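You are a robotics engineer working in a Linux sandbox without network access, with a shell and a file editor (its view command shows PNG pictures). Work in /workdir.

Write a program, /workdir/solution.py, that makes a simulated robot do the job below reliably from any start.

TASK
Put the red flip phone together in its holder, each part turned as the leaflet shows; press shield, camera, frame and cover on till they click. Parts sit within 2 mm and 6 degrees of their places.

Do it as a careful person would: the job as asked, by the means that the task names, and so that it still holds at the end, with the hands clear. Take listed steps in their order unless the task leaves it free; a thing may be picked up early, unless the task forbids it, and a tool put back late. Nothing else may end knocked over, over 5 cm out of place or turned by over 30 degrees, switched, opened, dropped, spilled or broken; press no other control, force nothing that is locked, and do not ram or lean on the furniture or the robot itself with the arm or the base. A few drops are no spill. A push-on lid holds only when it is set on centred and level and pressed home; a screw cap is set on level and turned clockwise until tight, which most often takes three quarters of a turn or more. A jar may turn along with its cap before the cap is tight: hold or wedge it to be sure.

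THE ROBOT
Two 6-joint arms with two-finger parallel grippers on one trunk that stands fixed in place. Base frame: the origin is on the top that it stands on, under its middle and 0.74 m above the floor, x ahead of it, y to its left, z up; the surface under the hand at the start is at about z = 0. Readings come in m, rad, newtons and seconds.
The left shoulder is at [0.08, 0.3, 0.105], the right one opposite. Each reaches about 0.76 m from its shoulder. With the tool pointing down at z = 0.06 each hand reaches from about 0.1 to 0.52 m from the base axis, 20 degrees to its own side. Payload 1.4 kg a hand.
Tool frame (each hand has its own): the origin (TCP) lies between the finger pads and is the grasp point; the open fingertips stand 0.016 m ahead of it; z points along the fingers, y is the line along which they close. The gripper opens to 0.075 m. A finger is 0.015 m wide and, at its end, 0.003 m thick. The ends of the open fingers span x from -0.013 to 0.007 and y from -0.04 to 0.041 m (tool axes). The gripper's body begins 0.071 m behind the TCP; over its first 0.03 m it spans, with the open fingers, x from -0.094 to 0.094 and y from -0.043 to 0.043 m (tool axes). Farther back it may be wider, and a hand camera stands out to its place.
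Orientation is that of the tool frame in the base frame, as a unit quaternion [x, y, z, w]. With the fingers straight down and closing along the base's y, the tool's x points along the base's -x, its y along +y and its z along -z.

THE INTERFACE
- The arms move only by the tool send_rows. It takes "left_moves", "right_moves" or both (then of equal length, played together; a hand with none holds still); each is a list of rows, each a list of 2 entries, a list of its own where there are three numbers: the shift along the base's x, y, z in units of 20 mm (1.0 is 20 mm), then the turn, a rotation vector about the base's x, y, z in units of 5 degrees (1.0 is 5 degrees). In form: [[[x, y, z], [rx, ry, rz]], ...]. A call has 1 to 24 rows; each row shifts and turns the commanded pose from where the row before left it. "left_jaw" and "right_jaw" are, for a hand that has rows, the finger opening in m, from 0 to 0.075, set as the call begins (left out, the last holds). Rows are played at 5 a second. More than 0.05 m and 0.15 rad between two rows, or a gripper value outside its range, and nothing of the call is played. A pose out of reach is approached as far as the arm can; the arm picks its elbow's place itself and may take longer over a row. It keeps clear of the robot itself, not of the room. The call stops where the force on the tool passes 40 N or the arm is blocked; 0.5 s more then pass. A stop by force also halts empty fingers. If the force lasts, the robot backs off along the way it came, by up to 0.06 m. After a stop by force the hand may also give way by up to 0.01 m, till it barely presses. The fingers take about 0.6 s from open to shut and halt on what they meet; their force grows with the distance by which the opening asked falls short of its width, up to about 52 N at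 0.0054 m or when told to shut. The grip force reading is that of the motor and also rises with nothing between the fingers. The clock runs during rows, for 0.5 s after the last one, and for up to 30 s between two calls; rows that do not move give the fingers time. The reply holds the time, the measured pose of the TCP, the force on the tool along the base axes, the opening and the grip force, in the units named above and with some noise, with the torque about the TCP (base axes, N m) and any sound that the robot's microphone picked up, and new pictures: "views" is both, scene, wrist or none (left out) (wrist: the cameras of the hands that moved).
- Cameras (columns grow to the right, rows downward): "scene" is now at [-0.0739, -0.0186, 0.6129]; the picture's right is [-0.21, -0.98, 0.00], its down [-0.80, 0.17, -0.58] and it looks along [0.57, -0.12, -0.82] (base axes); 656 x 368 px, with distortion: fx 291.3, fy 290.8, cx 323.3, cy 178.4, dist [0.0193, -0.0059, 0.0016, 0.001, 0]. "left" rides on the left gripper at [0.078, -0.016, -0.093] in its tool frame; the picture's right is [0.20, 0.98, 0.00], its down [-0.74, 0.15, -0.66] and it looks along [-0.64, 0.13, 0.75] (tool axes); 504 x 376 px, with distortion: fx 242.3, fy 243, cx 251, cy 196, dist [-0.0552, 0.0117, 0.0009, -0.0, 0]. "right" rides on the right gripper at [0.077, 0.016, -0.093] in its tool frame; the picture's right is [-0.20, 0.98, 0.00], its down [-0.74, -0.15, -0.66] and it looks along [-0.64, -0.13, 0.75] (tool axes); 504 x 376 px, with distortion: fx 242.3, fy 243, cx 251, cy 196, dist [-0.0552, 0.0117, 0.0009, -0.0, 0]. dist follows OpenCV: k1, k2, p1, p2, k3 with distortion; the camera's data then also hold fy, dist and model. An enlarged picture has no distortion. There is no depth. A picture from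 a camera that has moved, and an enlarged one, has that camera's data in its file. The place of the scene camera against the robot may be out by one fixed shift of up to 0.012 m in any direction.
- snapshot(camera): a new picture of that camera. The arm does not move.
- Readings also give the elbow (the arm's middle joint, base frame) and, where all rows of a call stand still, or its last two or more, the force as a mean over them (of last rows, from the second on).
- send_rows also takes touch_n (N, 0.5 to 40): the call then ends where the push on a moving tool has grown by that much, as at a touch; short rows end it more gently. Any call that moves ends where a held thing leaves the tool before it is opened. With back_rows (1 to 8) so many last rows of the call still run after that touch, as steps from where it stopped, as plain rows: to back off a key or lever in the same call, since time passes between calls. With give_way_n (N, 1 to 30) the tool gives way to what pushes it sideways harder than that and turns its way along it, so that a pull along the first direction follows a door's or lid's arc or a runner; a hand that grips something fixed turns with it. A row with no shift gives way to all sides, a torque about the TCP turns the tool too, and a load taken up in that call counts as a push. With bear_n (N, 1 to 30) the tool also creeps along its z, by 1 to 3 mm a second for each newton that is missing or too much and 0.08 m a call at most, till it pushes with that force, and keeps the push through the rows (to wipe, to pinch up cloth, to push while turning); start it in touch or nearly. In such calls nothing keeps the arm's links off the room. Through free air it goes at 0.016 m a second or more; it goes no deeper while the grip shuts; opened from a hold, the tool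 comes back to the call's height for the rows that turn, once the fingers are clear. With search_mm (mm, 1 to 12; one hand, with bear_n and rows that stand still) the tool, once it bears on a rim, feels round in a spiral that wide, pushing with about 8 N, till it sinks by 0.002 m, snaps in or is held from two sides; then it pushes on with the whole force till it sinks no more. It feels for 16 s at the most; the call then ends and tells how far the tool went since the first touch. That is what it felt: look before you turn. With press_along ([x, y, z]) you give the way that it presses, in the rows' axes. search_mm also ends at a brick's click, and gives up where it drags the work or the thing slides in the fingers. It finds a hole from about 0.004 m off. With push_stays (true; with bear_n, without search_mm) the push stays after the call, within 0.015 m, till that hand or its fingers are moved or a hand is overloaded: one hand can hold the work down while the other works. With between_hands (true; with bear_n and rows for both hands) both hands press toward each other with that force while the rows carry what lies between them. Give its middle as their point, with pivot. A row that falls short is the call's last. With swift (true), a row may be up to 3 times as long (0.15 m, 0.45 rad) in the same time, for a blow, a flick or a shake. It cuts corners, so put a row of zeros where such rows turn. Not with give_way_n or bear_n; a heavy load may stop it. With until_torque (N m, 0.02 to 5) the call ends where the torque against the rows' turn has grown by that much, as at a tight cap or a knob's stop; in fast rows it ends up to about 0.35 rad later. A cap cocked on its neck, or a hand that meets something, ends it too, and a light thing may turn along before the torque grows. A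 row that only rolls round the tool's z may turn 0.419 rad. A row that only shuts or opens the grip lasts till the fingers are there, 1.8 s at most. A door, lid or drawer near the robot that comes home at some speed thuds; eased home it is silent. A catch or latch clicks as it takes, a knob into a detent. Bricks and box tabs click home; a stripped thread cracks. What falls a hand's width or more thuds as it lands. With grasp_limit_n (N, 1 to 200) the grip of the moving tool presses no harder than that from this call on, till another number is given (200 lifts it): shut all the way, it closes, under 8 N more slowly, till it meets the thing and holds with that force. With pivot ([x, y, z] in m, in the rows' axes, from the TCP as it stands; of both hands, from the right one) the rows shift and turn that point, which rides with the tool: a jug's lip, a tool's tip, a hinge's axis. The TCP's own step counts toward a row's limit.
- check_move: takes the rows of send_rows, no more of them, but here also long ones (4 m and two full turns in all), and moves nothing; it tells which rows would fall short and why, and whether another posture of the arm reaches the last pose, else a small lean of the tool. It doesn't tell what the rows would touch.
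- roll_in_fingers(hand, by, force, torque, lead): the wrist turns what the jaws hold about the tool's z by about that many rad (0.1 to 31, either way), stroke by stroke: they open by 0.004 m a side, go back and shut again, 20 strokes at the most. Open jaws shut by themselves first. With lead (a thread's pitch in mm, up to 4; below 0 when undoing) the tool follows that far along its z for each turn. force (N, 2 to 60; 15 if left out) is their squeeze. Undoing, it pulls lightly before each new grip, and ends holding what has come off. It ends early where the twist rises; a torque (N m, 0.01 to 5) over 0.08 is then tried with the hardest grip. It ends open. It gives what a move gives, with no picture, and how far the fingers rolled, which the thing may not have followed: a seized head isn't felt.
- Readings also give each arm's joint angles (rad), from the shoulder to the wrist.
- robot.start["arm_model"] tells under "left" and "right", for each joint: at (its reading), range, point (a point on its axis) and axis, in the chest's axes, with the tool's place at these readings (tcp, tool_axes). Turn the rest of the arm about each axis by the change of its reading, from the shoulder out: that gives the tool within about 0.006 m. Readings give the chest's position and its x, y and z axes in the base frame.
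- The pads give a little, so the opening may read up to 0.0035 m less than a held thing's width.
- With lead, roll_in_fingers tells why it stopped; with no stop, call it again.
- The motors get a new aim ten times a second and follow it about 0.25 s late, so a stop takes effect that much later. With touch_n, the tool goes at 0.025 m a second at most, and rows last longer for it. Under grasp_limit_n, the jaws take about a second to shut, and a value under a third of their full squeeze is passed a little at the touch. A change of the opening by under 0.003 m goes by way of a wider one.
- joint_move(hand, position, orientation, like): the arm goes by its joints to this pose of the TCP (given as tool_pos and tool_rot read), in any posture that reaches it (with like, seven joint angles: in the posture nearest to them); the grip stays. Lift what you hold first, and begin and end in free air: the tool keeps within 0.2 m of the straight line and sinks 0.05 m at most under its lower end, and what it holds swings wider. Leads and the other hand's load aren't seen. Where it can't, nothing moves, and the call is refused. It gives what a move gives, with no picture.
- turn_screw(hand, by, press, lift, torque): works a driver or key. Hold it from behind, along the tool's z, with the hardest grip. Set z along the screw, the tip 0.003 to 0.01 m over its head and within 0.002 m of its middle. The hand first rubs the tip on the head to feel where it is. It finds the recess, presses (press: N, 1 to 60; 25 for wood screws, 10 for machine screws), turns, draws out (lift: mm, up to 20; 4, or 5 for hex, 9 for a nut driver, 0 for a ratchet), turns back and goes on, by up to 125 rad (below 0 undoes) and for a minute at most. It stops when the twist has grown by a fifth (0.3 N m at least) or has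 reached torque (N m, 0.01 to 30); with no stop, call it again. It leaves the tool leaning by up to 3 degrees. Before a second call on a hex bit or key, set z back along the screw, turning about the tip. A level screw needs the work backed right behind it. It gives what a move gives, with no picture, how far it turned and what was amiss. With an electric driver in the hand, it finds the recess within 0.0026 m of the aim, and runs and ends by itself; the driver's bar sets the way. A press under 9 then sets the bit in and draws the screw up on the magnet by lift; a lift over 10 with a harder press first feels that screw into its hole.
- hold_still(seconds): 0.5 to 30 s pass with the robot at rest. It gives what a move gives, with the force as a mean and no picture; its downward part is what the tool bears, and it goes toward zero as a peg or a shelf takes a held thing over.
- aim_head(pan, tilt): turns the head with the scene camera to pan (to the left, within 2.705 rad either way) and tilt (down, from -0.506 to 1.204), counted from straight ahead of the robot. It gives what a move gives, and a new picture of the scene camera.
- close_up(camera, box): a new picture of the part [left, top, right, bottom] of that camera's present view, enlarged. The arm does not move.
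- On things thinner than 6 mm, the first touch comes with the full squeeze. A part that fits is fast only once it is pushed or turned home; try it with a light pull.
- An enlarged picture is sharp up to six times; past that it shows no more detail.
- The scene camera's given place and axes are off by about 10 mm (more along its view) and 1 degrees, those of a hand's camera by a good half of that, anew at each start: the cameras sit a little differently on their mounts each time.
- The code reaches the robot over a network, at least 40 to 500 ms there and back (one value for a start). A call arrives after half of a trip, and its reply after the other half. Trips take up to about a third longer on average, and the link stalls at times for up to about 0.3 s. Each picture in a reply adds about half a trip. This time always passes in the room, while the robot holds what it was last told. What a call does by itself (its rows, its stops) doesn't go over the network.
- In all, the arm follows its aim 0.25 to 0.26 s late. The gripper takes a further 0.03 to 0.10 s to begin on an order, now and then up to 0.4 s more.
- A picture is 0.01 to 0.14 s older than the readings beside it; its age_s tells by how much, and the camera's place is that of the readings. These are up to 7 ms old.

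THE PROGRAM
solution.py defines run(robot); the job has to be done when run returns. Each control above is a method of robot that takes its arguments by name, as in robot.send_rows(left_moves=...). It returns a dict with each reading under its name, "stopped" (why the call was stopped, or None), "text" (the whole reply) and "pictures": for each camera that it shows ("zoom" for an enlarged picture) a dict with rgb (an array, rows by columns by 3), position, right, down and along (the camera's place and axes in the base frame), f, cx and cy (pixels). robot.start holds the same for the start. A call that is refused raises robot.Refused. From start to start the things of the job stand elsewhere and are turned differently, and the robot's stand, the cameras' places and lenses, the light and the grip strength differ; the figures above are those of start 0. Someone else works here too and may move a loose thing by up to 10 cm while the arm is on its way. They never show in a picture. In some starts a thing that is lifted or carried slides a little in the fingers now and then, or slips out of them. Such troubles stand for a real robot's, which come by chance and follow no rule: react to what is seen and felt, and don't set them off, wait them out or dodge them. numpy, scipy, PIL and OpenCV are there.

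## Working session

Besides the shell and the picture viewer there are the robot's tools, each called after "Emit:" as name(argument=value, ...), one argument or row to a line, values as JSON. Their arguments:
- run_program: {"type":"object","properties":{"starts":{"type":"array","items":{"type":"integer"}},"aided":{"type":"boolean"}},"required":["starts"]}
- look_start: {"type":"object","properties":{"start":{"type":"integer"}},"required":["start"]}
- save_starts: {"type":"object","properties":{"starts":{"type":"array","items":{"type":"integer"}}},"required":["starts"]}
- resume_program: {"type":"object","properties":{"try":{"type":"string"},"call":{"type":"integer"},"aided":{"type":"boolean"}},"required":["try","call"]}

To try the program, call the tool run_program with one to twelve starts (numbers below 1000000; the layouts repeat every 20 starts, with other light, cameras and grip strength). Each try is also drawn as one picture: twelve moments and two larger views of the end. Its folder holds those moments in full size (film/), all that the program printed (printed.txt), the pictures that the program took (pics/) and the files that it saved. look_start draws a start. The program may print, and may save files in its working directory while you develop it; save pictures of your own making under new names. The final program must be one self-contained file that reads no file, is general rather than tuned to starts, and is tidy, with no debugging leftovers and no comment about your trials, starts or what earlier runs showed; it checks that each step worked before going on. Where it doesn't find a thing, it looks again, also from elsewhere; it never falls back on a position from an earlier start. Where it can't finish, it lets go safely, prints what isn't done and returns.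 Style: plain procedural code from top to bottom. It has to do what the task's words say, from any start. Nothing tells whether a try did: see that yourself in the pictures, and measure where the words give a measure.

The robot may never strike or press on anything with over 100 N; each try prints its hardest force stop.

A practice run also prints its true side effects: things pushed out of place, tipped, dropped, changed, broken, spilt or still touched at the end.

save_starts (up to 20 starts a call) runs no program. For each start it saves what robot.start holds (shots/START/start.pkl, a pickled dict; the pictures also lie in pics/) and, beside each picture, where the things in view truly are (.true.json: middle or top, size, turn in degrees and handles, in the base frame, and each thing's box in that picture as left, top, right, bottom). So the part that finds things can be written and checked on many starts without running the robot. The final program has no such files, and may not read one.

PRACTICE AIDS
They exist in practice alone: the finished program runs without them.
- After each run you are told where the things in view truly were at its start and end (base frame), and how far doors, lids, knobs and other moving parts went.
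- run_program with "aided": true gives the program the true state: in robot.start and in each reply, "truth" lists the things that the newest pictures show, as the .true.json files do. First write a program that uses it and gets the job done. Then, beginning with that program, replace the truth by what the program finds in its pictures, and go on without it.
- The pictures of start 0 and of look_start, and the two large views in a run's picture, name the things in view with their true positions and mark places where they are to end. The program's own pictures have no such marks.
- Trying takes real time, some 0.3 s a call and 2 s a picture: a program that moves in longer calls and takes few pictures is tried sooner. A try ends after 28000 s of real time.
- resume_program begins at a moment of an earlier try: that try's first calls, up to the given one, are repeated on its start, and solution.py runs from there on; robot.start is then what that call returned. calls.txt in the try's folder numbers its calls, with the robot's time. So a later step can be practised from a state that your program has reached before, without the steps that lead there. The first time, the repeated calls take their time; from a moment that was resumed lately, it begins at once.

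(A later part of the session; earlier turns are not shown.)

```bash
cd /workdir && wc -l src/*.py && cat src/70_work.py
```

```text
   69 src/10_geom.py
   87 src/20_shapes.py
  132 src/30_models.py
  175 src/40_vision.py
  179 src/50_arm.py
  144 src/60_look.py
  743 src/70_work.py
 1529 total
# ---------------------------------------------------------------- the parts, in the leaflet's order
# base, seat: what a part sits on, and where. grip: x and z of the fingertips on it. squeeze: in N.
# Heights over the seat: rim, where the fingertips have to stop; lip, where the part lands if it is off.
# press: x of the place where it is pressed, for a part that clicks.

PARTS = {
    "housing": dict(base="holder", seat=pose(0, 0, 10), grip=(-3, 3), squeeze=25, rim=0, lip=2),
    "key mat": dict(base="housing", seat=pose(-14, 0, 7.5), grip=(-4, -1.5), squeeze=10, rim=8.2, lip=4),
    "board": dict(base="housing", seat=pose(0, 0, 11.5), grip=(-4, -3.2), squeeze=10, rim=1.5, lip=1.5),
    "shield": dict(base="board", seat=pose(22, 6, 1), grip=(-4, -0.8), squeeze=12, rim=0, lip=1.4, press=-1),
    "camera": dict(base="board", seat=pose(40, -13, 1.6), grip=(-3.2, 0.4), squeeze=12, rim=1.4, lip=1.4, press=-1),
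    "sim": dict(base="board", seat=pose(-31, 0, 1), grip=(-4, -3), squeeze=5, rim=2.1, lip=2.1),
    "frame": dict(base="housing", seat=pose(0, 0, 11.15), grip=(0, 2.5), squeeze=25, rim=0, lip=1.85, press=10),
    "ringer": dict(base="frame", seat=pose(35.05, 9.57, 5.1), grip=(-2.5, -0.8), squeeze=12, rim=3.9, lip=3.9),
    "battery": dict(base="frame", seat=pose(-20.15, 0, 2.3), grip=(-4, 0.5), squeeze=15, rim=6.6, lip=6.6),
    "cover": dict(base="frame", seat=pose(0, 0, 6.55), grip=(-4, -1.2), squeeze=15, rim=0, lip=2.4, press=0),
}
CARRY = 56  # height of the fingertips between places
MOST_LEAN = 38  # degrees by which the fingers may lean with the gripper's body clear of the table
STANCES = (270, 360), (200, 250), (120, 520)  # where the hands wait while the scene camera looks


def seat_of(job, name):
    """A part's place in the holder's axes."""
    return job["seated"][PARTS[name]["base"]] @ PARTS[name]["seat"]


def lodge(job, name, T):
    """Notes a part as seated at a pose in the holder's axes, as far as the play of its seat allows."""
    play = 0.15 if "press" in PARTS[name] else 0.6
    limit = play * np.array([1, 1, 0, 0, 0, 2.4 / SHAPES[name]["size"][0]])
    seat = seat_of(job, name)
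    job["seated"][name] = seat @ from_twist(np.clip(to_twist(inv(seat) @ T), -limit, limit))


def latched(arm, name):
    return "press" in PARTS[name] and clicked(arm)


def forget_sounds(job):
    for arm in job["arms"]:
        job["popped"] |= "pop" in arm["sounds"]
        arm["sounds"] = []


def at_height(T, height):
    return shifted(T, (0, 0, height - T[2, 3]))


def flat(T):
    return pose(*T[:3, 3], yaw_of(T))


def is_large(thing):
    """Whether one picture of the thing tells how far off it is and how it is tilted."""
    return max(thing["size"]) > 40


def yaw_play(name):
    """By how many degrees a fit may turn a part: the round ringer keeps whatever turn it has."""
    return 0.01 if name == "ringer" else 6


def chance_share(name):
    """The share of a part's edges that may agree with something else by chance."""
    return {"housing": 0.4, "frame": 0.4, "ringer": 0.42, "camera": 0.55, "sim": 0.55}.get(name, 0.5)


def on_table(T):
    """Whether a pose is at a height at which a part can lie."""
    return -10 < T[2, 3] < 42


def turns_for(name, limit):
    return [0] if name == "ringer" else range(-limit, limit + 1, 3)


def gap(name, off):
    """By how much the worst corner of a part is off to a side, with the part's pose in the axes of its seat."""
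    corners = SHAPES[name]["corners"][::2] * (name != "ringer")
    return np.abs(apply(off, corners) - corners)[:, :2].max()


# ---------------------------------------------------------------- choosing an arm


def grasp_of(name, lean, turn):
    """The hand's pose in a part's axes."""
    x, z = PARTS[name]["grip"]
    return pose(yaw=turn) @ pose(x, 0, z, 0, -lean)


def reaches(arm, hand):
    return arm["side"] * hand[1, 3] > -170 and all(joints_for(arm, at_height(hand, z))[1] > 7.5 for z in (5, 45))


def choose_grasp(arms, name, places, turn=0):
    """The arm that holds a part most easily at all these poses, and its grasp; or None."""
    choices = []
    for arm in arms:
        for lean in range(4, MOST_LEAN + 1, 2):
            grasp = grasp_of(name, lean, turn)
            if all(reaches(arm, flat(T) @ grasp) for T in places):
                choices.append((lean - arm["side"] * places[0][1, 3] / 15, arm, grasp))
                break
    return min(choices, key=lambda choice: choice[0])[1:] if choices else None


def plan_grasp(job, arms, name, T):
    """An arm and a grasp that take a part to its seat, else such as can at least move it; or None."""
    return (choose_grasp(arms, name, [T, job["holder"] @ seat_of(job, name)])
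            or choose_grasp(arms, name, [T], 180) or choose_grasp(arms, name, [T]))


def extents(name, grasp):
    """A part's length along the fingers' ends, and its width between them."""
    length, width, _ = SHAPES[name]["size"]
    return (length, width) if abs(grasp[1, 1]) > 0.7 else (width, length)


def grasps_for(job, arm, name, T):
    """An arm's grasps for a lying part, in the order in which to try them: across it and along it, then off its middle.

    Where the part lies on a slant, the jaws had better close along a level line, and the fingers stay upright.
    """
    plans = [plan_grasp(job, [arm], name, T)]
    if SHAPES[name]["size"][0] < 68:
        plans.append(choose_grasp([arm], name, [T], 90) or choose_grasp([arm], name, [T], -90))
    ways = [plan[1] for plan in plans if plan][::-1 if abs(T[2, 1]) > abs(T[2, 0]) + 0.25 else 1]
    grasps = []
    for aside in (0, -1, 0.85, -0.5, 0.45):
        for way in ways:
            along = flat(way)[:3, 0]
            reach = 0.28 * extents(name, way)[0] + 10 * (extents(name, way)[0] > 45)
            grasps.append(shifted(way, aside * reach * along) @ pose(pitch=np.degrees(np.arcsin(T[2, :3] @ along))))
    return grasps


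def park(arm, stance=STANCES[0]):
    if np.linalg.norm(step_between(arm["hand"], parking(arm, *stance))[:3]) > 20:
        rise(arm, CARRY)
        travel(arm, parking(arm, *stance))


def call_arm(job, arm):
    job["arm"] = arm
    for other in job["arms"]:
        if other is not arm:
            park(other)
    rise(arm, CARRY)


# ---------------------------------------------------------------- fetching a part


def waiting(job, rest):
    """The parts that belong on a rest and are not yet in the phone, with their poses on it."""
    return {name: pose(0, y, REST_HEIGHT) for name, y in RESTS[rest].items() if name not in job["seated"]}


def spot_holder(job, view):
    """Seeks the empty holder in a survey. Its size there tells how far the scene camera's given place is off."""
    thing = SHAPES["holder"]
    yellow_block = dict(thing, edges=thing["edges"][thing["edges"][:, 6] == YELLOW[0]])
    _, T = max((spot(view, thing, height)[0] for height in (-20, 5, 30)), key=lambda hit: hit[0])
    T, share, _ = sight(view, thing, T, [-2, 0, 2])
    note("holder", share, T)
    if share > 0.55:
        T = search(view, yellow_block, flat(T), 3, [0, 180], 0.8)[0][1]
        ray = (T - view["camera"])[:3, 3]
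        job["scene_shift"] = -ray * T[2, 3] / ray[2]
        job["holder"] = shifted(T, job["scene_shift"])


def look_around(job, stance):
    """Surveys the work place, and notes where the rests hold their parts."""
    for arm in job["arms"]:
        park(arm, stance)
    view = survey(job["robot"])
    if job["holder"] is None:
        spot_holder(job, view)
    job["survey"] = dict(view, camera=shifted(view["camera"], job["scene_shift"]))
    for rest in RESTS:
        if waiting(job, rest):
            score, T = spot(job["survey"], laden(rest, waiting(job, rest)), 0)[0]
            note("rest", score, T)
            if score > 0.5:
                job["places"].update({name: T @ place for name, place in waiting(job, rest).items()})


def find_holder(job):
    """Finds the holder in a survey, and then with each hand's camera."""
    thing = SHAPES["holder"]
    for stance in STANCES:
        job["holder"] = None
        look_around(job, stance)
        if job["holder"] is None:
            continue
        for arm in job["arms"]:
            call_arm(job, arm)
            travel(arm, job["holder"] @ pose(10, 0, CARRY + 10))
            T, share, _ = sight(look(arm, thing, job["holder"], 45), thing, job["holder"], range(-8, 9, 2))
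            note("holder " + arm["name"], share, T)
            if share > 0.5:
                arm["holder"] = level(arm, T)
        if all("holder" in arm for arm in job["arms"]):
            return
    raise Mishap("the holder is nowhere to be seen")


def leads(job, name):
    """Poses at which a part may lie.

    First where it was last known to be, unless grasps there keep failing; then where new surveys show its like,
    and along the way on which it was lost.
    """
    last = job["places"].get(name)
    known = [] if last is None else [at_height(last, np.clip(last[2, 3], 0, 30))]
    doubted = job["misses"] % 8 == 6
    yield from known * (not doubted)
    for stance in STANCES:
        look_around(job, stance)
        hits = spot(job["survey"], SHAPES[name], 6)
        for score, T in hits[:2]:
            note("lead", score, T)
            if score > max(0.5, hits[0][0] - 0.1):
                yield T if last is None else same_way(name, T, last)
        yield from (job["trail"] + known * doubted) * (stance == STANCES[0])


def same_way(name, T, before):
    """Of the poses in which a symmetric part looks alike, the one that is turned least from before."""
    period = {"shield": 180, "camera": 90, "ringer": 1}.get(name, 360)
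    return T @ pose(yaw=period * round(wrap(yaw_of(before) - yaw_of(T)) / period))


def on_its_rest(job, view, name, guess):
    """A part's pose, and the laden rest in the part's axes, if the view shows it lying there; else None.

    The rest is fitted with the part at its usual place; also without it, if it is small and may have been shifted.
    """
    found, best = None, 0
    for rest in RESTS:
        parts = waiting(job, rest)
        others = {other: T for other, T in parts.items() if other != name}
        for load in ([parts] if is_large(SHAPES[name]) else [parts, others]) * (name in parts):
            place = sight(view, laden(rest, load, parts[name]), guess, range(-6, 7, 2))[0]
            under = place @ inv(parts[name])
            outline_share = fit([view], SHAPES[rest], under, spread(0.1, 0.1, 0.1, 0.1), 0.7)[1]
            T, share, _ = track([view], SHAPES[name], place, spread(3, 0.003, 0.003, yaw_play(name)), turns_for(name, 12))
            note("on rest", share, inv(place) @ T, outline_share)
            if outline_share > 0.25 and share > 0.78 and tilt_of(T) < MOST_SKEW and share + outline_share > best + 0.15:
                found, best = (T, laden(rest, {**others, name: inv(under) @ T}, inv(under) @ T)), share + outline_share
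    return found


def recognise(job, arm, name, guess):
    """Looks for a part under the hand. Gives its pose and its ground: the thing to steer by, None if it is not there."""
    thing = SHAPES[name]
    view = look(arm, thing, guess, 45)
    found = None if job["trail"] else on_its_rest(job, view, name, guess)
    if found:
        return level(arm, found[0]), found[1]
    T, share, _ = sight(view, thing, guess, turns_for(name, 18 if is_large(thing) else 48))
    note("alone", share, T)
    if share > 0.4:
        T, share, _ = track([look(arm, thing, T, 9)], thing, T, spread(5, 5, 10, yaw_play(name)), turns_for(name, 3))
        note("closer", share, T)
    return T, thing if share > chance_share(name) + 0.17 and on_table(T) else None


def fetch(job, name):
    """Finds a part and picks it up. After misses it takes hold lower, with another opening, and elsewhere."""
    for guess in leads(job, name):
        plan = plan_grasp(job, job["arms"], name, guess)
        if plan:
            arm = plan[0]
            call_arm(job, arm)
            travel(arm, at_height(flat(guess) @ plan[1], CARRY), opening=75)
            T, ground = recognise(job, arm, name, guess)
            if ground:
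                job["places"][name], misses = T, job["misses"]
                job["misses"] += 1
                grasps = grasps_for(job, arm, name, T) or [plan[1]]
                grasp = shifted(grasps[misses // 2 % len(grasps)], (0, 0, -1.2 * (misses % 2)))
                note("grasp " + arm["name"], misses, grasp)
                if abs(yaw_of(inv(arm["hand"]) @ T @ grasp)) > 25:
                    travel(arm, at_height(T @ grasp, CARRY))
                    job["places"][name] = sight(look(arm, ground, T, 45), ground, T, turns_for(name, 6))[0]
                send(arm, [STILL], extents(name, grasp)[1] + ((18, 10) if is_large(ground) else (10, 6))[misses % 2])
                pick_up(job, arm, name, ground, grasp)
                job["misses"] = 0
                return
    raise Mishap(f"the {name} is not to be found within reach")


def see_lying(arm, name, T, ground):
    """Measures a part anew that lies under the hand, together with its ground."""
    thing, alone = SHAPES[name], ground is SHAPES[name]
    view = look(arm, thing, T, 12 if alone or is_large(thing) else 30)
    T, share, _ = track([view], ground, T, spread(5, 5, 1, min(2, yaw_play(name)) if alone else 2))
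    if share < 0.45 or not on_table(T):
        raise Mishap(f"the {name} is no longer where it was")
    return T if alone else level(arm, T)


def steer(job, arm, name, ground, grasp, height, tolerance, bias):
    """Brings the fingertips over their grasp of a lying part, to a height on it or as far down as they get."""
    for tries in range(10):
        goal = shifted(job["places"][name] @ grasp, (0, 0, height - grasp[2, 3]))
        error = step_between(arm["hand"], within_reach(arm, goal))
        note("pick", height, error, arm=arm)
        own = np.r_[error[:3] @ flat(goal)[:3, :3], np.degrees(error[3:]) @ flat(goal)[:3, :3]]
        if arm["push"] > TOUCH and tries > 0 and height - own[2] > max(SHAPES[name]["size"][2] + 2.5, 6.5):
            job["misses"] += job["misses"] % 2
            break
        if arm["push"] > TOUCH and tries > 1:
            own[2] = max(own[2], 0)
        if (np.abs(own) < np.multiply(tolerance, 1 + tries / 6)).all():
            return
        correct(arm, error)
        job["places"][name] = shifted(see_lying(arm, name, shifted(job["places"][name], -bias), ground), bias)
    raise Mishap(f"the fingers do not get round the {name}")


def pick_up(job, arm, name, ground, grasp):
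    """Steers the open fingers down round a part, shuts them and lifts it.

    Beside a small part that lies flat and alone they first feel for the ground. They sink by about 1 mm as they shut.
    Where they stand on something, they follow it down as they close in, and squeeze only once they bear on it less.
< truncated lines 340-423 >
...re to its seat."""
    grasp = inv(job["held"])
    grasp = pose(*grasp[:3, 3], yaw_of(grasp), -np.clip(np.degrees(np.arcsin(grasp[2, 0])), -2, MOST_LEAN))
    for place in free_places(job, name):
        for yaw in sorted(range(-150, 151, 15), key=abs):
            T = pose(*place, yaw)
            if reaches(arm, T @ grasp) and all(
                    choose_grasp(job["arms"], name, [T @ pose(yaw=play)]) for play in (-12, 12)):
                note("put down", 0, T)
                job["shunned"].append(place)
                travel(arm, at_height(T @ grasp, CARRY), pace=GENTLE)
                settle(arm, step_between(arm["hand"], at_height(T, 10) @ grasp))
                bear_down(arm, TOUCH + 2, 28)
                let_go(job, arm, name)
                job["shunned"].pop()
                return
    raise Mishap(f"there is no room to put the {name} down")


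def let_go(job, arm, name):
    if not latched(arm, name):
        ease_off(arm)
    job["places"][name], job["held"] = flat(arm["hand"] @ job["held"]), None
    send(arm, [STILL] * 3, job["width"] + 6)
    rise(arm, CARRY)


# ---------------------------------------------------------------- fitting a part


def assembly(job, name, off):
    """The holder with the parts seated so far. A part that lies loose in it, off its seat, only hides what is under it."""
    parts = [(SHAPES[other], T) for other, T in job["seated"].items() if other != "holder"]
    if off is not None:
        size = np.add(SHAPES[name]["size"], [2, 2, 1])
        parts.append((make_thing(size, [np.zeros((0, 11))], [box(0, 0, *size)]), seat_of(job, name) @ off))
    return piled(SHAPES["holder"], parts)


def see_phone(job, arm, name, off=None):
    """Measures the holder against the hand and the seated parts against the holder. Gives the pose of a part's seat.

    That part is in the hand, or lies at a pose off its seat.
    """
    rigid, results = assembly(job, name, off), []
    loose = dict(rigid, play=[0.3] + [0.08] * (len(job["seated"]) - 1))
    for margin in (10, 30):
        view = look(arm, SHAPES["holder"], arm["holder"], margin)
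        if off is None:
            view = without(view, SHAPES[name], arm["hand"] @ job["held"])
        if results:
            T = sight(view, rigid, arm["holder"], range(-8, 9, 2))[0]
        else:
            T = track([view], rigid, arm["holder"], spread(5, 5, 1, 2))[0]
        results.append(fit([view], loose, T, spread(5, 5, 1, 2), 1.4))
        if results[-1][1] > 0.55:
            break
    T, share, slides = max(results, key=lambda result: result[1])
    if share < 0.4:
        raise Mishap("the holder is not in sight")
    slides = [pose(x, y, 0, np.degrees(turn)) for x, y, turn in slides]
    arm["holder"] = level(arm, T) @ slides[0]
    for other, slide in zip(PARTS, slides[1:]):
        lodge(job, other, inv(slides[0]) @ slide @ job["seated"][other])
    return arm["holder"] @ seat_of(job, name)


def set_in(job, arm, name):
    """Carries the held part over its seat, lowers it again and again till it has landed true, and lets go."""
    part = PARTS[name]
    travel(arm, at_height(arm["holder"] @ seat_of(job, name) @ inv(job["held"]), CARRY), pace=GENTLE)
    home = 0.4 if "press" in part else part["lip"] - 1.1
    landings = pushes = 0
    for tries in range(32):
        see_held(job, arm, name)
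        seat = see_phone(job, arm, name)
        off = inv(seat) @ arm["hand"] @ job["held"]
        tips = apply(inv(job["held"]), [[x, y * arm["opening"] / 2, 0] for x in (0, 14) for y in (-1, 1)])
        lowest = max(part["rim"] - tips[:, 2].min(), 0)
        height, error = off[2, 3], gap(name, off)
        note("set", lowest, off, error, arm=arm)
        sunk = height < part["lip"] - 1.1 and error < 1.2
        true = lowest - 2.3 < height < max(lowest, part["lip"]) + 0.8 and error < 0.3 + 0.025 * landings
        may_sink = lowest < part["lip"] - 1.2 and pushes < 3
        if latched(arm, name) or (height < home and error < 1.2) or ((true or sunk) and not may_sink):
            return let_go(job, arm, name)
        if may_sink and (sunk or height < part["lip"] + 1.5 and error < 0.55):
            gone = bear_down(arm, 15, 9) if "press" in part else bear_down(arm, TOUCH, 4)
            pushes += 1
            off = inv(see_phone(job, arm, name)) @ arm["hand"] @ job["held"]
            note("pushed", gone, off, gap(name, off), arm=arm)
            if latched(arm, name) or off[2, 3] < home and gap(name, off) < 1.2:
                return let_go(job, arm, name)
            settle(arm, upward(gone))
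            continue
        aim = inv(seat) @ within_reach(arm, seat @ inv(job["held"])) @ job["held"]
        aim[:3, 3] = 0
        if tilt_of(aim) > 9 or tilt_of(job["held"]) > MOST_LEAN + 4:
            raise Mishap(f"the {name} has swung too far in the fingers")
        near = tries > 0 and error < 3 and tilt_of(inv(aim) @ off) < 1.5 + 0.2 * tries and height < 18
        landings += near
        correct(arm, step_between(arm["hand"], seat @ at_height(aim, lowest - 1.2 if near else 13) @ inv(job["held"])))
    raise Mishap(f"the {name} does not come to its seat")


def inspect(job, arm, name):
    """Looks at a part in the phone from two sides. Gives its pose in the axes of its seat, or None."""
    thing, views = SHAPES[name], []
    for yaw in (-60, 0):
        travel(arm, at_height(arm["holder"] @ seat_of(job, name) @ pose(yaw=arm["side"] * yaw), CARRY), opening=75)
        seat = see_phone(job, arm, name, np.eye(4))
        view = look(arm, thing, seat, 12)
        holder = fit([view], assembly(job, name, np.eye(4)), arm["holder"], spread(0.2, 0.2, 0.05, 0.05), 1)[0]
        views.append(dict(view, camera=inv(holder @ seat_of(job, name)) @ view["camera"]))
    off, share, _ = track(views, thing, np.eye(4), spread(5, 5, 8, yaw_play(name)), turns_for(name, 12))
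    note("result", share, off, gap(name, off))
    return off if share > chance_share(name) else None


def touch_down(job, arm, name, off, where, opening=1):
    """Brings the fingertips to just over a part in the phone, at this x and y on it."""
    point = apply(off, [*where[:2], SHAPES[name]["size"][2]])
    seat = arm["holder"] @ seat_of(job, name)
    send(arm, [STILL] * 2, opening)
    height, tolerance = 9, 2.5 if is_large(SHAPES[name]) else 1.2
    for tries in range(12):
        goal = shifted(within_reach(arm, seat @ pose(*point + [0, 0, 25], 0, -15)), (0, 0, height - 25))
        error = step_between(arm["hand"], goal)
        note("touch", height, error, arm=arm)
        aside = np.abs(error[:2]).max()
        if height < 9 and aside < tolerance + 0.1 * tries and (error[2] > -2.5 or arm["push"] > TOUCH):
            return
        if height == 9 and aside < 3 and error[2] > -6:
            height, error = 1.5, error + upward(-7.5)
        correct(arm, error)
        seat = see_phone(job, arm, name, off)
    raise Mishap(f"the fingertips do not get onto the {name}")


def nudge(job, arm, name, off, tries):
    """Slides a part that has caught on a rim toward its seat, with a light touch on its raised edge or its worse end.

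    The soft arm has to be led by some mm more than the part is to move. The frame is touched astride its window.
    """
    size, clicks = np.array(SHAPES[name]["size"]), "press" in PARTS[name]
    if tilt_of(off) > 2.5 and not clicks:
        uphill = off[2, :2] * size[:2] / np.linalg.norm(off[2, :2] * size[:2])
        where = uphill * (size[:2] / 2 + (-1.5 if name == "sim" else 3 - 2 * (tries % 2))) + [3 * min(uphill[0], 0), 0]
        way = -uphill * (13 + 3 * tries)
    else:
        ends = np.array([[-0.2, 0, 0], [0.2, 0, 0]]) * size[0] * is_large(SHAPES[name])
        where = max(ends, key=lambda end: abs(apply(off, end)[1]))
        way = (where - apply(off, where))[:2]
        way += (6 + 2.5 * tries if clicks else 12 + 5 * tries) * np.clip(2 * way, -1, 1)
    touch_down(job, arm, name, off, where, 39 if name == "frame" else 1)
    note("nudge", 0, np.r_[way, 0, 0, 0, 0], arm=arm)
    if not clicks:
        bear_down(arm, TOUCH - 1, 10)
    before = arm["hand"]  # note
    look(arm, SHAPES[name], arm["holder"] @ seat_of(job, name), 12)  # note
    send(arm, [STILL] * 4 + straight(np.r_[arm["holder"][:3, :2] @ way, 0, 0, 0], 1.5), bear_n=3, press_along=[0, 0, -1])
    note("slid", 0, step_between(before, arm["hand"]), arm=arm)
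    look(arm, SHAPES[name], arm["holder"] @ seat_of(job, name), 12)  # note
    rise(arm, CARRY)


def press(job, arm, name, off):
    """Presses a part till it clicks; a long one on after that, so that it is down at both ends."""
    touch_down(job, arm, name, off, (PARTS[name]["press"], 0))
    bear_down(arm, 10 if clicked(arm) else 20, 28)
    if is_large(SHAPES[name]):
        bear_down(arm, 24, 24)
    note("press", clicked(arm), inv(arm["holder"] @ seat_of(job, name)) @ arm["hand"], arm=arm)
    rise(arm, CARRY + 10)


def bed_in(job, arm, name):
    """Gets a part that lies in the phone fully into its seat. Tells whether that could be done.

    A click may go unheard, so a part also counts as latched if it stays down after a full press.
    The camera would latch askew as well, so it is never slid, and is pressed only if it lies square.
    """
    part, thing = PARTS[name], SHAPES[name]
    nudges, pressed = 0, False
    for tries in range(10):
        off = inspect(job, arm, name)
        if off is None:
            break
        job["places"][name] = arm["holder"] @ seat_of(job, name) @ off
        highest = apply(off, thing["corners"][::2])[:, 2].max()
        near = gap(name, off) < (2.5 if is_large(thing) else 1.6)
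        down = near and -1.2 < highest < np.clip(0.6 * part["lip"], 1.1, 1.7) + 0.08 * min(tries, 5)
        if "press" in part:
            down &= off[2, 3] < 0.6 + 0.25 * clicked(arm) and (pressed or clicked(arm) and not is_large(thing))
        if down:
            lodge(job, name, seat_of(job, name) @ off)
            return True
        pressed = "press" in part and near and not pressed
        if name == "camera":
            pressed = pressed and abs(yaw_of(off)) < 3.3 or near and (clicked(arm) or off[2, 3] < 0.5)
        if pressed:
            press(job, arm, name, off)
        elif name != "camera" and gap(name, off) < 7 and nudges < 4:
            nudge(job, arm, name, off, nudges)
            nudges += 1
        else:
            break
    return False


def press_again(job, arm, name):
    """After a pop, presses the latched parts anew that lie open beside or under the part just fitted."""
    for other, part in PARTS.items():
        if other == name:
            break
        if "press" in part and name != "cover" and PARTS[name]["base"] in (other, part["base"]):
            forget_sounds(job)
            press(job, arm, other, np.eye(4))
    forget_sounds(job)
    job["popped"] = False


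# ---------------------------------------------------------------- the job


def advance(job, name):
    """Takes the next step with a part, going by where it is now."""
    arm, held = job["arm"], job["held"]
    seat = job["holder"] @ seat_of(job, name)
    if name in job["seated"]:
        press_again(job, arm, name)
    elif held is None:
        at_seat = name in job["places"] and np.linalg.norm((job["places"][name] - seat)[:2, 3]) < 45
        if not (at_seat and bed_in(job, arm, name)):
            fetch(job, name)
    elif abs(yaw_of(held)) < 45 and tilt_of(held) < MOST_LEAN + 4 and job["offers"] < 3:
        job["offers"] += 1
        set_in(job, arm, name)
    else:
        put_down(job, arm, name)


def note_loss(job, name):
    """If the part has left the fingers, it lies under the hand or somewhere along the way that the hand came."""
    arm = job["arm"]
    if job["held"] is not None and not holds(job, arm):
        here = at_height(flat(arm["hand"] @ job["held"]), 10)
        back = to_twist(inv(here) @ flat(job["places"][name]))
        count = int(np.linalg.norm(back[:2]) / 55 + 0.7)
        job["trail"] = [here @ from_twist(back * (k + 1) / count) for k in range(count)] + [here]
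        job["places"][name], job["held"] = here, None


def recover(job, name):
    """After a mishap: notes whether the part is still held, and gets the hand clear."""
    arm = job["arm"]
    send(arm, [STILL] * 2)
    note_loss(job, name)
    if job["held"] is None and arm["opening"] > 3:
        send(arm, [STILL] * 2, max(arm["opening"], job["width"]) + 6)
    rise(arm, CARRY)


def fit_part(job, name):
    job["misses"], job["trail"], upsets = 0, [], 0
    for _ in range(26):
        try:
            (recover if upsets else advance)(job, name)
            upsets = 0
        except (Mishap, job["robot"].Refused) as trouble:
            print(f"{name}: {trouble}")
            upsets = (upsets + 1) % 3
        if name in job["seated"] and not upsets:
            forget_sounds(job)
            if not job["popped"]:
                return
    raise Mishap(f"the {name} could not be fitted")


def make_job(robot):
    """What is known of the work.

    places: where loose parts lie. seated: poses in the holder's axes. held: the held part's pose in the hand's axes.
    misses: failed grasps at the present part. offers: tries to set it in since it was grasped.
    width: its width between the fingers. trail: where it has been since it was lifted.
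    """
    arms = [make_arm(robot, name) for name in ("left", "right")]
    return {"robot": robot, "arms": arms, "arm": arms[0], "places": {}, "seated": {"holder": np.eye(4)}, "held": None,
            "holder": None, "scene_shift": np.zeros(3), "misses": 0, "offers": 0, "trail": [], "shunned": [],
            "width": 0, "popped": False}


def prepare(job):
    for _ in range(3):
        try:
            for arm in job["arms"]:
                find_fingertips(arm)
            return find_holder(job)
        except (Mishap, job["robot"].Refused) as trouble:
            print(trouble)
    raise Mishap("the work place could not be made out")


def clear_hands(job, name):
    """Lays down what is still held, and takes both hands out of the way."""
    for attempt in range(4):
        try:
            if job["held"] is not None and attempt < 2:
                put_down(job, job["arm"], name)
            elif job["held"] is not None:
                bear_down(job["arm"], TOUCH + 2, 70)
                let_go(job, job["arm"], name)
            for arm in job["arms"]:
                park(arm)
            return
        except (Mishap, job["robot"].Refused) as trouble:
            print(trouble)


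def run(robot):
    job, name = make_job(robot), None
    try:
        prepare(job)
        for name in PARTS:
            fit_part(job, name)
    except (Mishap, robot.Refused) as trouble:
        print(trouble)
    clear_hands(job, name)
    undone = [name for name in PARTS if name not in job["seated"]]
    print("Not fitted: " + ", ".join(undone) if undone else "The phone is put together.")
```

```bash
cd /workdir && cat src/50_arm.py src/60_look.py
```

```text
# ---------------------------------------------------------------- moving an arm
# Hand axes: origin between the fingertips' corners on the camera's side, x away from the camera,
# y along the jaws, z up the fingers.

TIPS = pose(2, 0, 16, pitch=180)
JOINTS = [0, 1, 3, 4, 5, 6]
STILL = np.zeros(6)
BRISK, GENTLE = 0.09, 0.05  # rad a row for the fastest joint
TOUCH = 6  # an upward force over this many N is more than the joints' friction
MOST_SKEW = 9  # degrees by which the hand may be turned from where it is read
WRIST = 3  # this joint's command runs far ahead of its reading, so it cannot use all its range


class Mishap(Exception):
    """A step has not worked and has to be begun anew."""


def make_arm(robot, name):
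    model = robot.start["arm_model"][name]
    chest = np.array(robot.start["chest position"])
    tool = pose(*1000 * (chest + model["tcp"]))
    tool[:3, :3] = Rotation.from_matrix(np.transpose(model["tool_axes"])).as_matrix()
    axes = np.array(model["axis"])[JOINTS]
    arm = {"robot": robot, "name": name, "side": 1 if name == "left" else -1, "lens": robot.start["pictures"][name],
           "points": 1000 * (chest + np.array(model["point"])[JOINTS]), "at": np.array(model["at"])[JOINTS],
           "axes": axes / np.linalg.norm(axes, axis=1, keepdims=True), "range": np.array(model["range"])[JOINTS],
           "home": tool @ TIPS, "skew": np.eye(3), "sounds": []}
    arm["range"][WRIST] *= 0.93
    take_readings(arm, robot.start)
    arm["eye"] = inv(arm["hand"]) @ as_view(arm["lens"])["camera"]
    return arm


def take_readings(arm, reply):
    """The hand's pose is the one read, turned by the skew that the pictures have shown."""
    name = arm["name"]
    tool = pose(*1000 * np.array(reply[name + "_tool_pos"]))
    tool[:3, :3] = Rotation.from_quat(reply[name + "_tool_rot"]).as_matrix()
    arm["hand"] = turned(tool @ TIPS, arm["skew"])
    arm["opening"] = 1000 * reply[name + "_grip_width"]
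    arm["push"], arm["squeeze"] = reply[name + "_ft_force"][2], reply[name + "_finger_force"]


def forward(arm, angles):
    """The hand's pose at these joint angles, and its slopes by them."""
    T, points, axes = np.eye(4), [], []
    for point, axis, angle in zip(arm["points"], arm["axes"], angles - arm["at"]):
        points.append(apply(T, point))
        axes.append(T[:3, :3] @ axis)
        joint = from_twist(np.r_[0, 0, 0, axis * angle])
        joint[:3, 3] = point - apply(joint, point)
        T = T @ joint
    T = turned(T @ arm["home"], arm["skew"])
    return T, np.c_[np.cross(axes, T[:3, 3] - points), axes].T


def bearing(arm, T):
    x, y = T[:2, 3] - arm["points"][0, :2]
    return np.degrees(np.arctan2(y, x))


def joints_for(arm, goal):
    """Joint angles for a hand pose, and by how many degrees they keep clear of their limits."""
    swing = bearing(arm, goal)
    angles = np.radians([-arm["side"] * swing, 25, 80, 70, 90, -arm["side"] * wrap(swing - yaw_of(goal))])
    for _ in range(30):
        T, slopes = forward(arm, angles)
        change = np.linalg.lstsq(slopes, step_between(T, goal), rcond=None)[0]
        angles = angles + change / max(1.0, np.abs(change).max() / 0.4)
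        if np.abs(change).max() < 1e-4:
            return angles, np.degrees(np.minimum(angles - arm["range"][:, 0], arm["range"][:, 1] - angles).min())
    return angles, -90.0


def within_reach(arm, goal):
    """The pose with the fingers leaned outward just enough for the wrist."""
    across = pose(yaw=bearing(arm, goal))[:3, 1]
    for lean in range(50):
        leaned = turned(goal, Rotation.from_rotvec(-np.radians(lean) * across).as_matrix())
        if joints_for(arm, leaned)[1] > 3:
            return leaned
    raise Mishap("a place is out of reach")


def send(arm, steps, opening=None, **options):
    """Plays steps of the fingertips (shift and rotation vector, base axes), one a row."""
    rows, hand = [], arm["hand"]
    for step in steps:
        after = shifted(turned(hand, Rotation.from_rotvec(step[3:]).as_matrix()), step[:3])
        row = step_between(*[turned(T, arm["skew"].T) @ inv(TIPS) for T in (hand, after)])
        rows.append([(row[:3] / 20).round(6).tolist(), (np.degrees(row[3:]) / 5).round(6).tolist()])
        hand = after
    if opening is not None:
        options[arm["name"] + "_jaw"] = float(np.clip(opening, 0, 75)) / 1000
    for first in range(0, len(rows), 24):
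        reply = arm["robot"].send_rows(**{arm["name"] + "_moves": rows[first:first + 24]}, **options)
        take_readings(arm, reply)
        arm["sounds"] += re.findall("snap|click|pop", reply.get("heard") or "")
        if "out of reach" in reply["text"]:
            arm["range"][WRIST, 1] = max(arm["range"][WRIST, 1] - 0.03, 1.3)
            raise Mishap("the arm fell short")
        if reply["stopped"]:
            raise Mishap(reply["stopped"])


def clicked(arm):
    """Whether more latches were heard to take than to pop open."""
    return len(arm["sounds"]) > 2 * arm["sounds"].count("pop")


def straight(step, pace=20):
    """A step cut into rows of at most so many mm."""
    count = int(max(np.linalg.norm(step[:3]) / pace, np.linalg.norm(step[3:]) / 0.1)) + 1
    return [np.asarray(step, float) / count] * count


def upward(height):
    return np.array([0, 0, height, 0, 0, 0], float)


def travel(arm, goal, pace=BRISK, **options):
    """Swings the hand to a pose in free air, turning the wrist the way its range allows."""
    goal = within_reach(arm, goal)
    for _ in range(3):
        start, end = joints_for(arm, arm["hand"])[0], joints_for(arm, goal)[0]
        path = [forward(arm, angles)[0] for angles in np.linspace(start, end, int(np.abs(end - start).max() / pace) + 2)]
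        for T, height in zip(path, np.linspace(arm["hand"][2, 3], goal[2, 3], len(path))):
            T[2, 3] = height
        send(arm, [row for A, B in zip(path, path[1:]) for row in straight(step_between(A, B), 45)] + [STILL], **options)
        left = step_between(arm["hand"], goal)
        if np.linalg.norm(left[:3]) < 12 and np.linalg.norm(left[3:]) < 0.1:
            return
    raise Mishap("the arm did not get to its goal")


def settle(arm, step):
    """Makes a step by way of a point 14 mm over its end, so that every joint's slack lies the same way."""
    rock = np.r_[0, 0, 0, apply(pose(yaw=bearing(arm, arm["hand"])), [0.035, 0, -0.03])]
    lift = np.clip(step[2] + 14, 0, 11)
    send(arm, [upward(lift), *straight(step + upward(14 - lift) + rock), STILL, -rock, STILL,
               *map(upward, (-6, -3.5, -1.5, -1, -1, -1))])


def correct(arm, error):
    """Makes good an error; a small one only in part, as some of it is chance. In touch it pushes no harder."""
    size = np.abs(np.r_[error[:3], 2 * np.degrees(error[3:])])
    step = error * np.interp(size, [2, 6], [0.45, 1])
    if arm["push"] > TOUCH:
        step[2] = max(step[2], (arm["push"] - TOUCH) / 3)
    settle(arm, step)


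def rise(arm, height):
    """Lifts the fingertips to a height, gently at first, and leans them if the wrist needs it."""
    way = height - arm["hand"][2, 3]
    if way > 3:
        rest = step_between(arm["hand"], within_reach(arm, shifted(arm["hand"], (0, 0, way + 3)))) - upward(min(way, 10))
        send(arm, straight(upward(min(way, 10)), 4) + straight(rest, 12) + [STILL])


def bear_down(arm, force, depth):
    """Goes down, by so many mm at most, till the hand pushes with this force or something clicks.

    Gives how far it went.
    """
    gone, sounds = 0.0, len(arm["sounds"])
    while gone < depth and arm["push"] < force and len(arm["sounds"]) == sounds:
        way = np.clip((force - arm["push"]) / 4, 1.2, 4)
        send(arm, straight(upward(-way), 1.5) + [STILL])
        gone += way
    return gone


def ease_off(arm):
    for _ in range(8):
        if arm["push"] > TOUCH:
            send(arm, straight(upward(1 + (arm["push"] - TOUCH) / 2), 1.5))


# ---------------------------------------------------------------- looking


def close_up(robot, camera, lens, directions):
    """An enlarged view that takes in these directions (x/z and y/z in the camera's axes)."""
    square = np.minimum(np.sum(directions ** 2, 1, keepdims=True), 2)
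    uv = lens["f"] * directions * (1 + lens["dist"][0] * square + lens["dist"][1] * square ** 2)
    size = np.array(lens["rgb"].shape[1::-1])
    low = np.clip(uv.min(0) + [lens["cx"], lens["cy"]], 0, size - 40)
    high = np.clip(uv.max(0) + [lens["cx"], lens["cy"]], low + 40, size)
    return as_view(robot.close_up(camera=camera, box=[int(v) for v in (*low, *high)])["pictures"]["zoom"])


def photograph(arm, points, margin):
    """A hand camera's view of these points and of a margin round them."""
    camera = arm["hand"] @ arm["eye"]
    points = apply(inv(camera), points)
    points = np.vstack([points + [x, y, 0] for x in (-margin, margin) for y in (-margin, margin)])
    view = close_up(arm["robot"], arm["name"], arm["lens"], points[:, :2] / np.maximum(points[:, 2:], 1))
    return dict(view, camera=camera)


def look(arm, thing, guess, margin):
    """A hand camera's view of a thing, with the fingers masked."""
    view = photograph(arm, apply(guess, thing["corners"]), margin)
    for side in (1, -1):
        for sections in zip(FINGER, FINGER[1:]):
            hull = [[x, side * (arm["opening"] / 2 + y), z]
                    for z, x0, x1, thickness in sections for x in (x0, x1) for y in (0.5, thickness)]
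            hide(view, apply(inv(arm["eye"]), hull), 0.3)
    return view


def level(arm, T):
    """Takes a thing just seen as level, which corrects the hand's skew. Gives the thing's new pose."""
    skew = (Rotation.from_rotvec(np.cross(T[:3, 2], [0, 0, 1])) * Rotation.from_matrix(arm["skew"])).as_rotvec()
    skew = Rotation.from_rotvec(skew / max(1, np.degrees(np.linalg.norm(skew)) / MOST_SKEW)).as_matrix()
    relative = inv(arm["hand"]) @ T
    arm["skew"], arm["hand"] = skew, turned(arm["hand"], skew @ arm["skew"].T)
    return arm["hand"] @ relative


def along_sight(arm, T, point, normal):
    """A pose slid along the hand camera's line of sight into a plane. A small thing's size hardly tells its distance."""
    ray = T[:3, 3] - (arm["hand"] @ arm["eye"])[:3, 3]
    return shifted(T, ray * ((point - T[:3, 3]) @ normal) / (ray @ normal))


def parking(arm, x=270, y=360, yaw=0):
    return pose(x, arm["side"] * y, 115, arm["side"] * yaw)


def see_fingertips(arm, guess, reach):
    """Seeks both open fingertips within so many mm of a guess. Gives their pose and the share of edges that agree."""
    edges = mirrored(moved(fingertip_shape(), pose(y=37.5)), 1)
    views, hits, results = [], [], []
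    for side in (1, -1):
        tip = make_thing((0, 0, 0), [moved(edges[side * edges[:, 1] > 0], pose(y=-37.5 * side))])
        views.append(photograph(arm, [apply(guess, [0, 37.5 * side, 0])], reach + 6))
        hits.append([T[:3, 3] for _, T in search(views[-1], tip, guess @ pose(y=37.5 * side), reach, [0], 0.25, 4)])
    eye = views[0]["camera"][:3, 3]
    for a in hits[0]:
        for b in hits[1]:
            shift = eye + ((a + b) / 2 - eye) * 75 / np.linalg.norm(a - b) - guess[:3, 3]
            results.append(fit(views, make_thing((0, 0, 0), [edges]), shifted(guess, shift), spread(3, 3, 0.05, 1), 1)[:2])
    return max(results, key=lambda result: result[1])


def find_fingertips(arm):
    """Measures where the camera truly sits against the open fingertips.

    What lies behind them can mislead, so they are looked at in several places, till three results agree.
    """
    nominal, found = pose(-0.8, 0, 1.7, pitch=-35) @ pose(yaw=180), np.zeros((0, 6))
    for x, y, yaw in ((300, 300, -40), (250, 300, -80), (220, 250, -50), (300, 300, -100), (350, 250, -60),
                      (300, 200, 0), (220, 200, 40), (240, 150, -20), (200, 400, -60)):
        travel(arm, parking(arm, x, y, yaw), opening=75)
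        T, _ = see_fingertips(arm, arm["hand"] @ nominal @ pose(3), 24)
        T, share = see_fingertips(arm, T, 8)
        note("tips", share, inv(arm["hand"] @ nominal) @ T)
        if share > 0.65:
            found = np.vstack([found, to_twist(inv(arm["hand"] @ nominal) @ T)])
            for result in found:
                alike = found[np.linalg.norm((found - result)[:, :3], axis=1) < 0.35]
                if len(alike) >= 3:
                    arm["eye"] = nominal @ inv(nominal @ from_twist(np.median(alike, 0))) @ arm["eye"]
                    return
    raise Mishap(f"the {arm['name']} camera does not find its fingertips")


def survey(robot):
    """One sharp view of the whole work place, stitched from enlarged pictures of the scene camera."""
    lens = robot.aim_head(pan=0.0, tilt=1.0)["pictures"]["scene"]
    whole = dict(as_view(lens), image=np.zeros((720, 1900, 3), np.float32), hidden=np.zeros((720, 1900), np.uint8),
                 f=1100.0, centre=np.array([950.0, 290.0]))
    for left in (0, 633, 1266):
        for top in (0, 358):
            corners = np.array([[left + u, top + v] for u in (-3, 637) for v in (-3, 365)])
            tile = close_up(robot, "scene", lens, (corners - whole["centre"]) / whole["f"])
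            scale = whole["f"] / tile["f"]
            warp = np.c_[scale * np.eye(2), whole["centre"] - scale * tile["centre"]]
            cv2.warpAffine(tile["image"], warp, (1900, 720), whole["image"], cv2.INTER_LINEAR, cv2.BORDER_TRANSPARENT)
    return whole


def spot(view, thing, height):
    """The likeliest (score, pose) pairs for a thing in the survey, the best first."""
    longest = max(thing["size"])
    cell = np.clip(longest / 45, 0.9, 3)
    turns = np.arange(0, 360, np.clip(round(300 / longest), 2, 10))
    found = [hit for y in (-375, -225, -75, 75, 225, 375)
             for hit in search(view, thing, pose(300, y, height), (240, 78), turns, cell)]
    closer = [turn + half for turn in (-3, -1.5, 0, 1.5, 3) for half in (0, 180)]
    return sorted((search(view, thing, T, 6, closer, max(cell / 2, 0.7))[0] for _, T in found), key=lambda hit: -hit[0])


def laden(rest, parts, origin=np.eye(4)):
    """A rest with parts at their poses on it as one thing, with its axes at a pose on the rest."""
    thing = piled(SHAPES[rest], [(SHAPES[name], T) for name, T in parts.items()])
    return dict(thing, edges=moved(thing["edges"], inv(origin)), boxes=thing["boxes"] - np.tile(origin[:3, 3], 2))


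def without(view, thing, T):
    """The view with a thing at pose T masked."""
    view = dict(view, hidden=view["hidden"].copy())
    hide(view, apply(inv(view["camera"]) @ T, thing["corners"]), 0.6)
    return view


def sight(view, thing, guess, turns):
    """Fits a thing whose pose is only roughly known."""
    cell = np.clip(max(thing["size"]) / 60, 0.6, 1.8)
    hits = [search(view, thing, shifted(guess, (0, 0, z)), 45, turns, cell)[0] for z in (-21, -14, -7, 0, 7, 14)]
    return max((fit([view], thing, T, spread(10, 10, 4, 5), 3.5 * cell) for _, T in hits), key=lambda result: result[1])


def track(views, thing, guess, deviation, turns=(-2, 0, 2)):
    """Fits a thing whose pose is known to a few mm."""
    cell = np.clip(max(thing["size"]) / 80, 0.4, 1.2)
    found = search(views[-1], thing, guess, 10, turns, cell)[0][1]
    results = [fit(views, thing, T, deviation, reach * cell) for T, reach in ((guess, 2), (found, 2), (found, 5))]
    return results[np.argmax([result[1] for result in results] + np.array([0.04, 0, 0]))]
```

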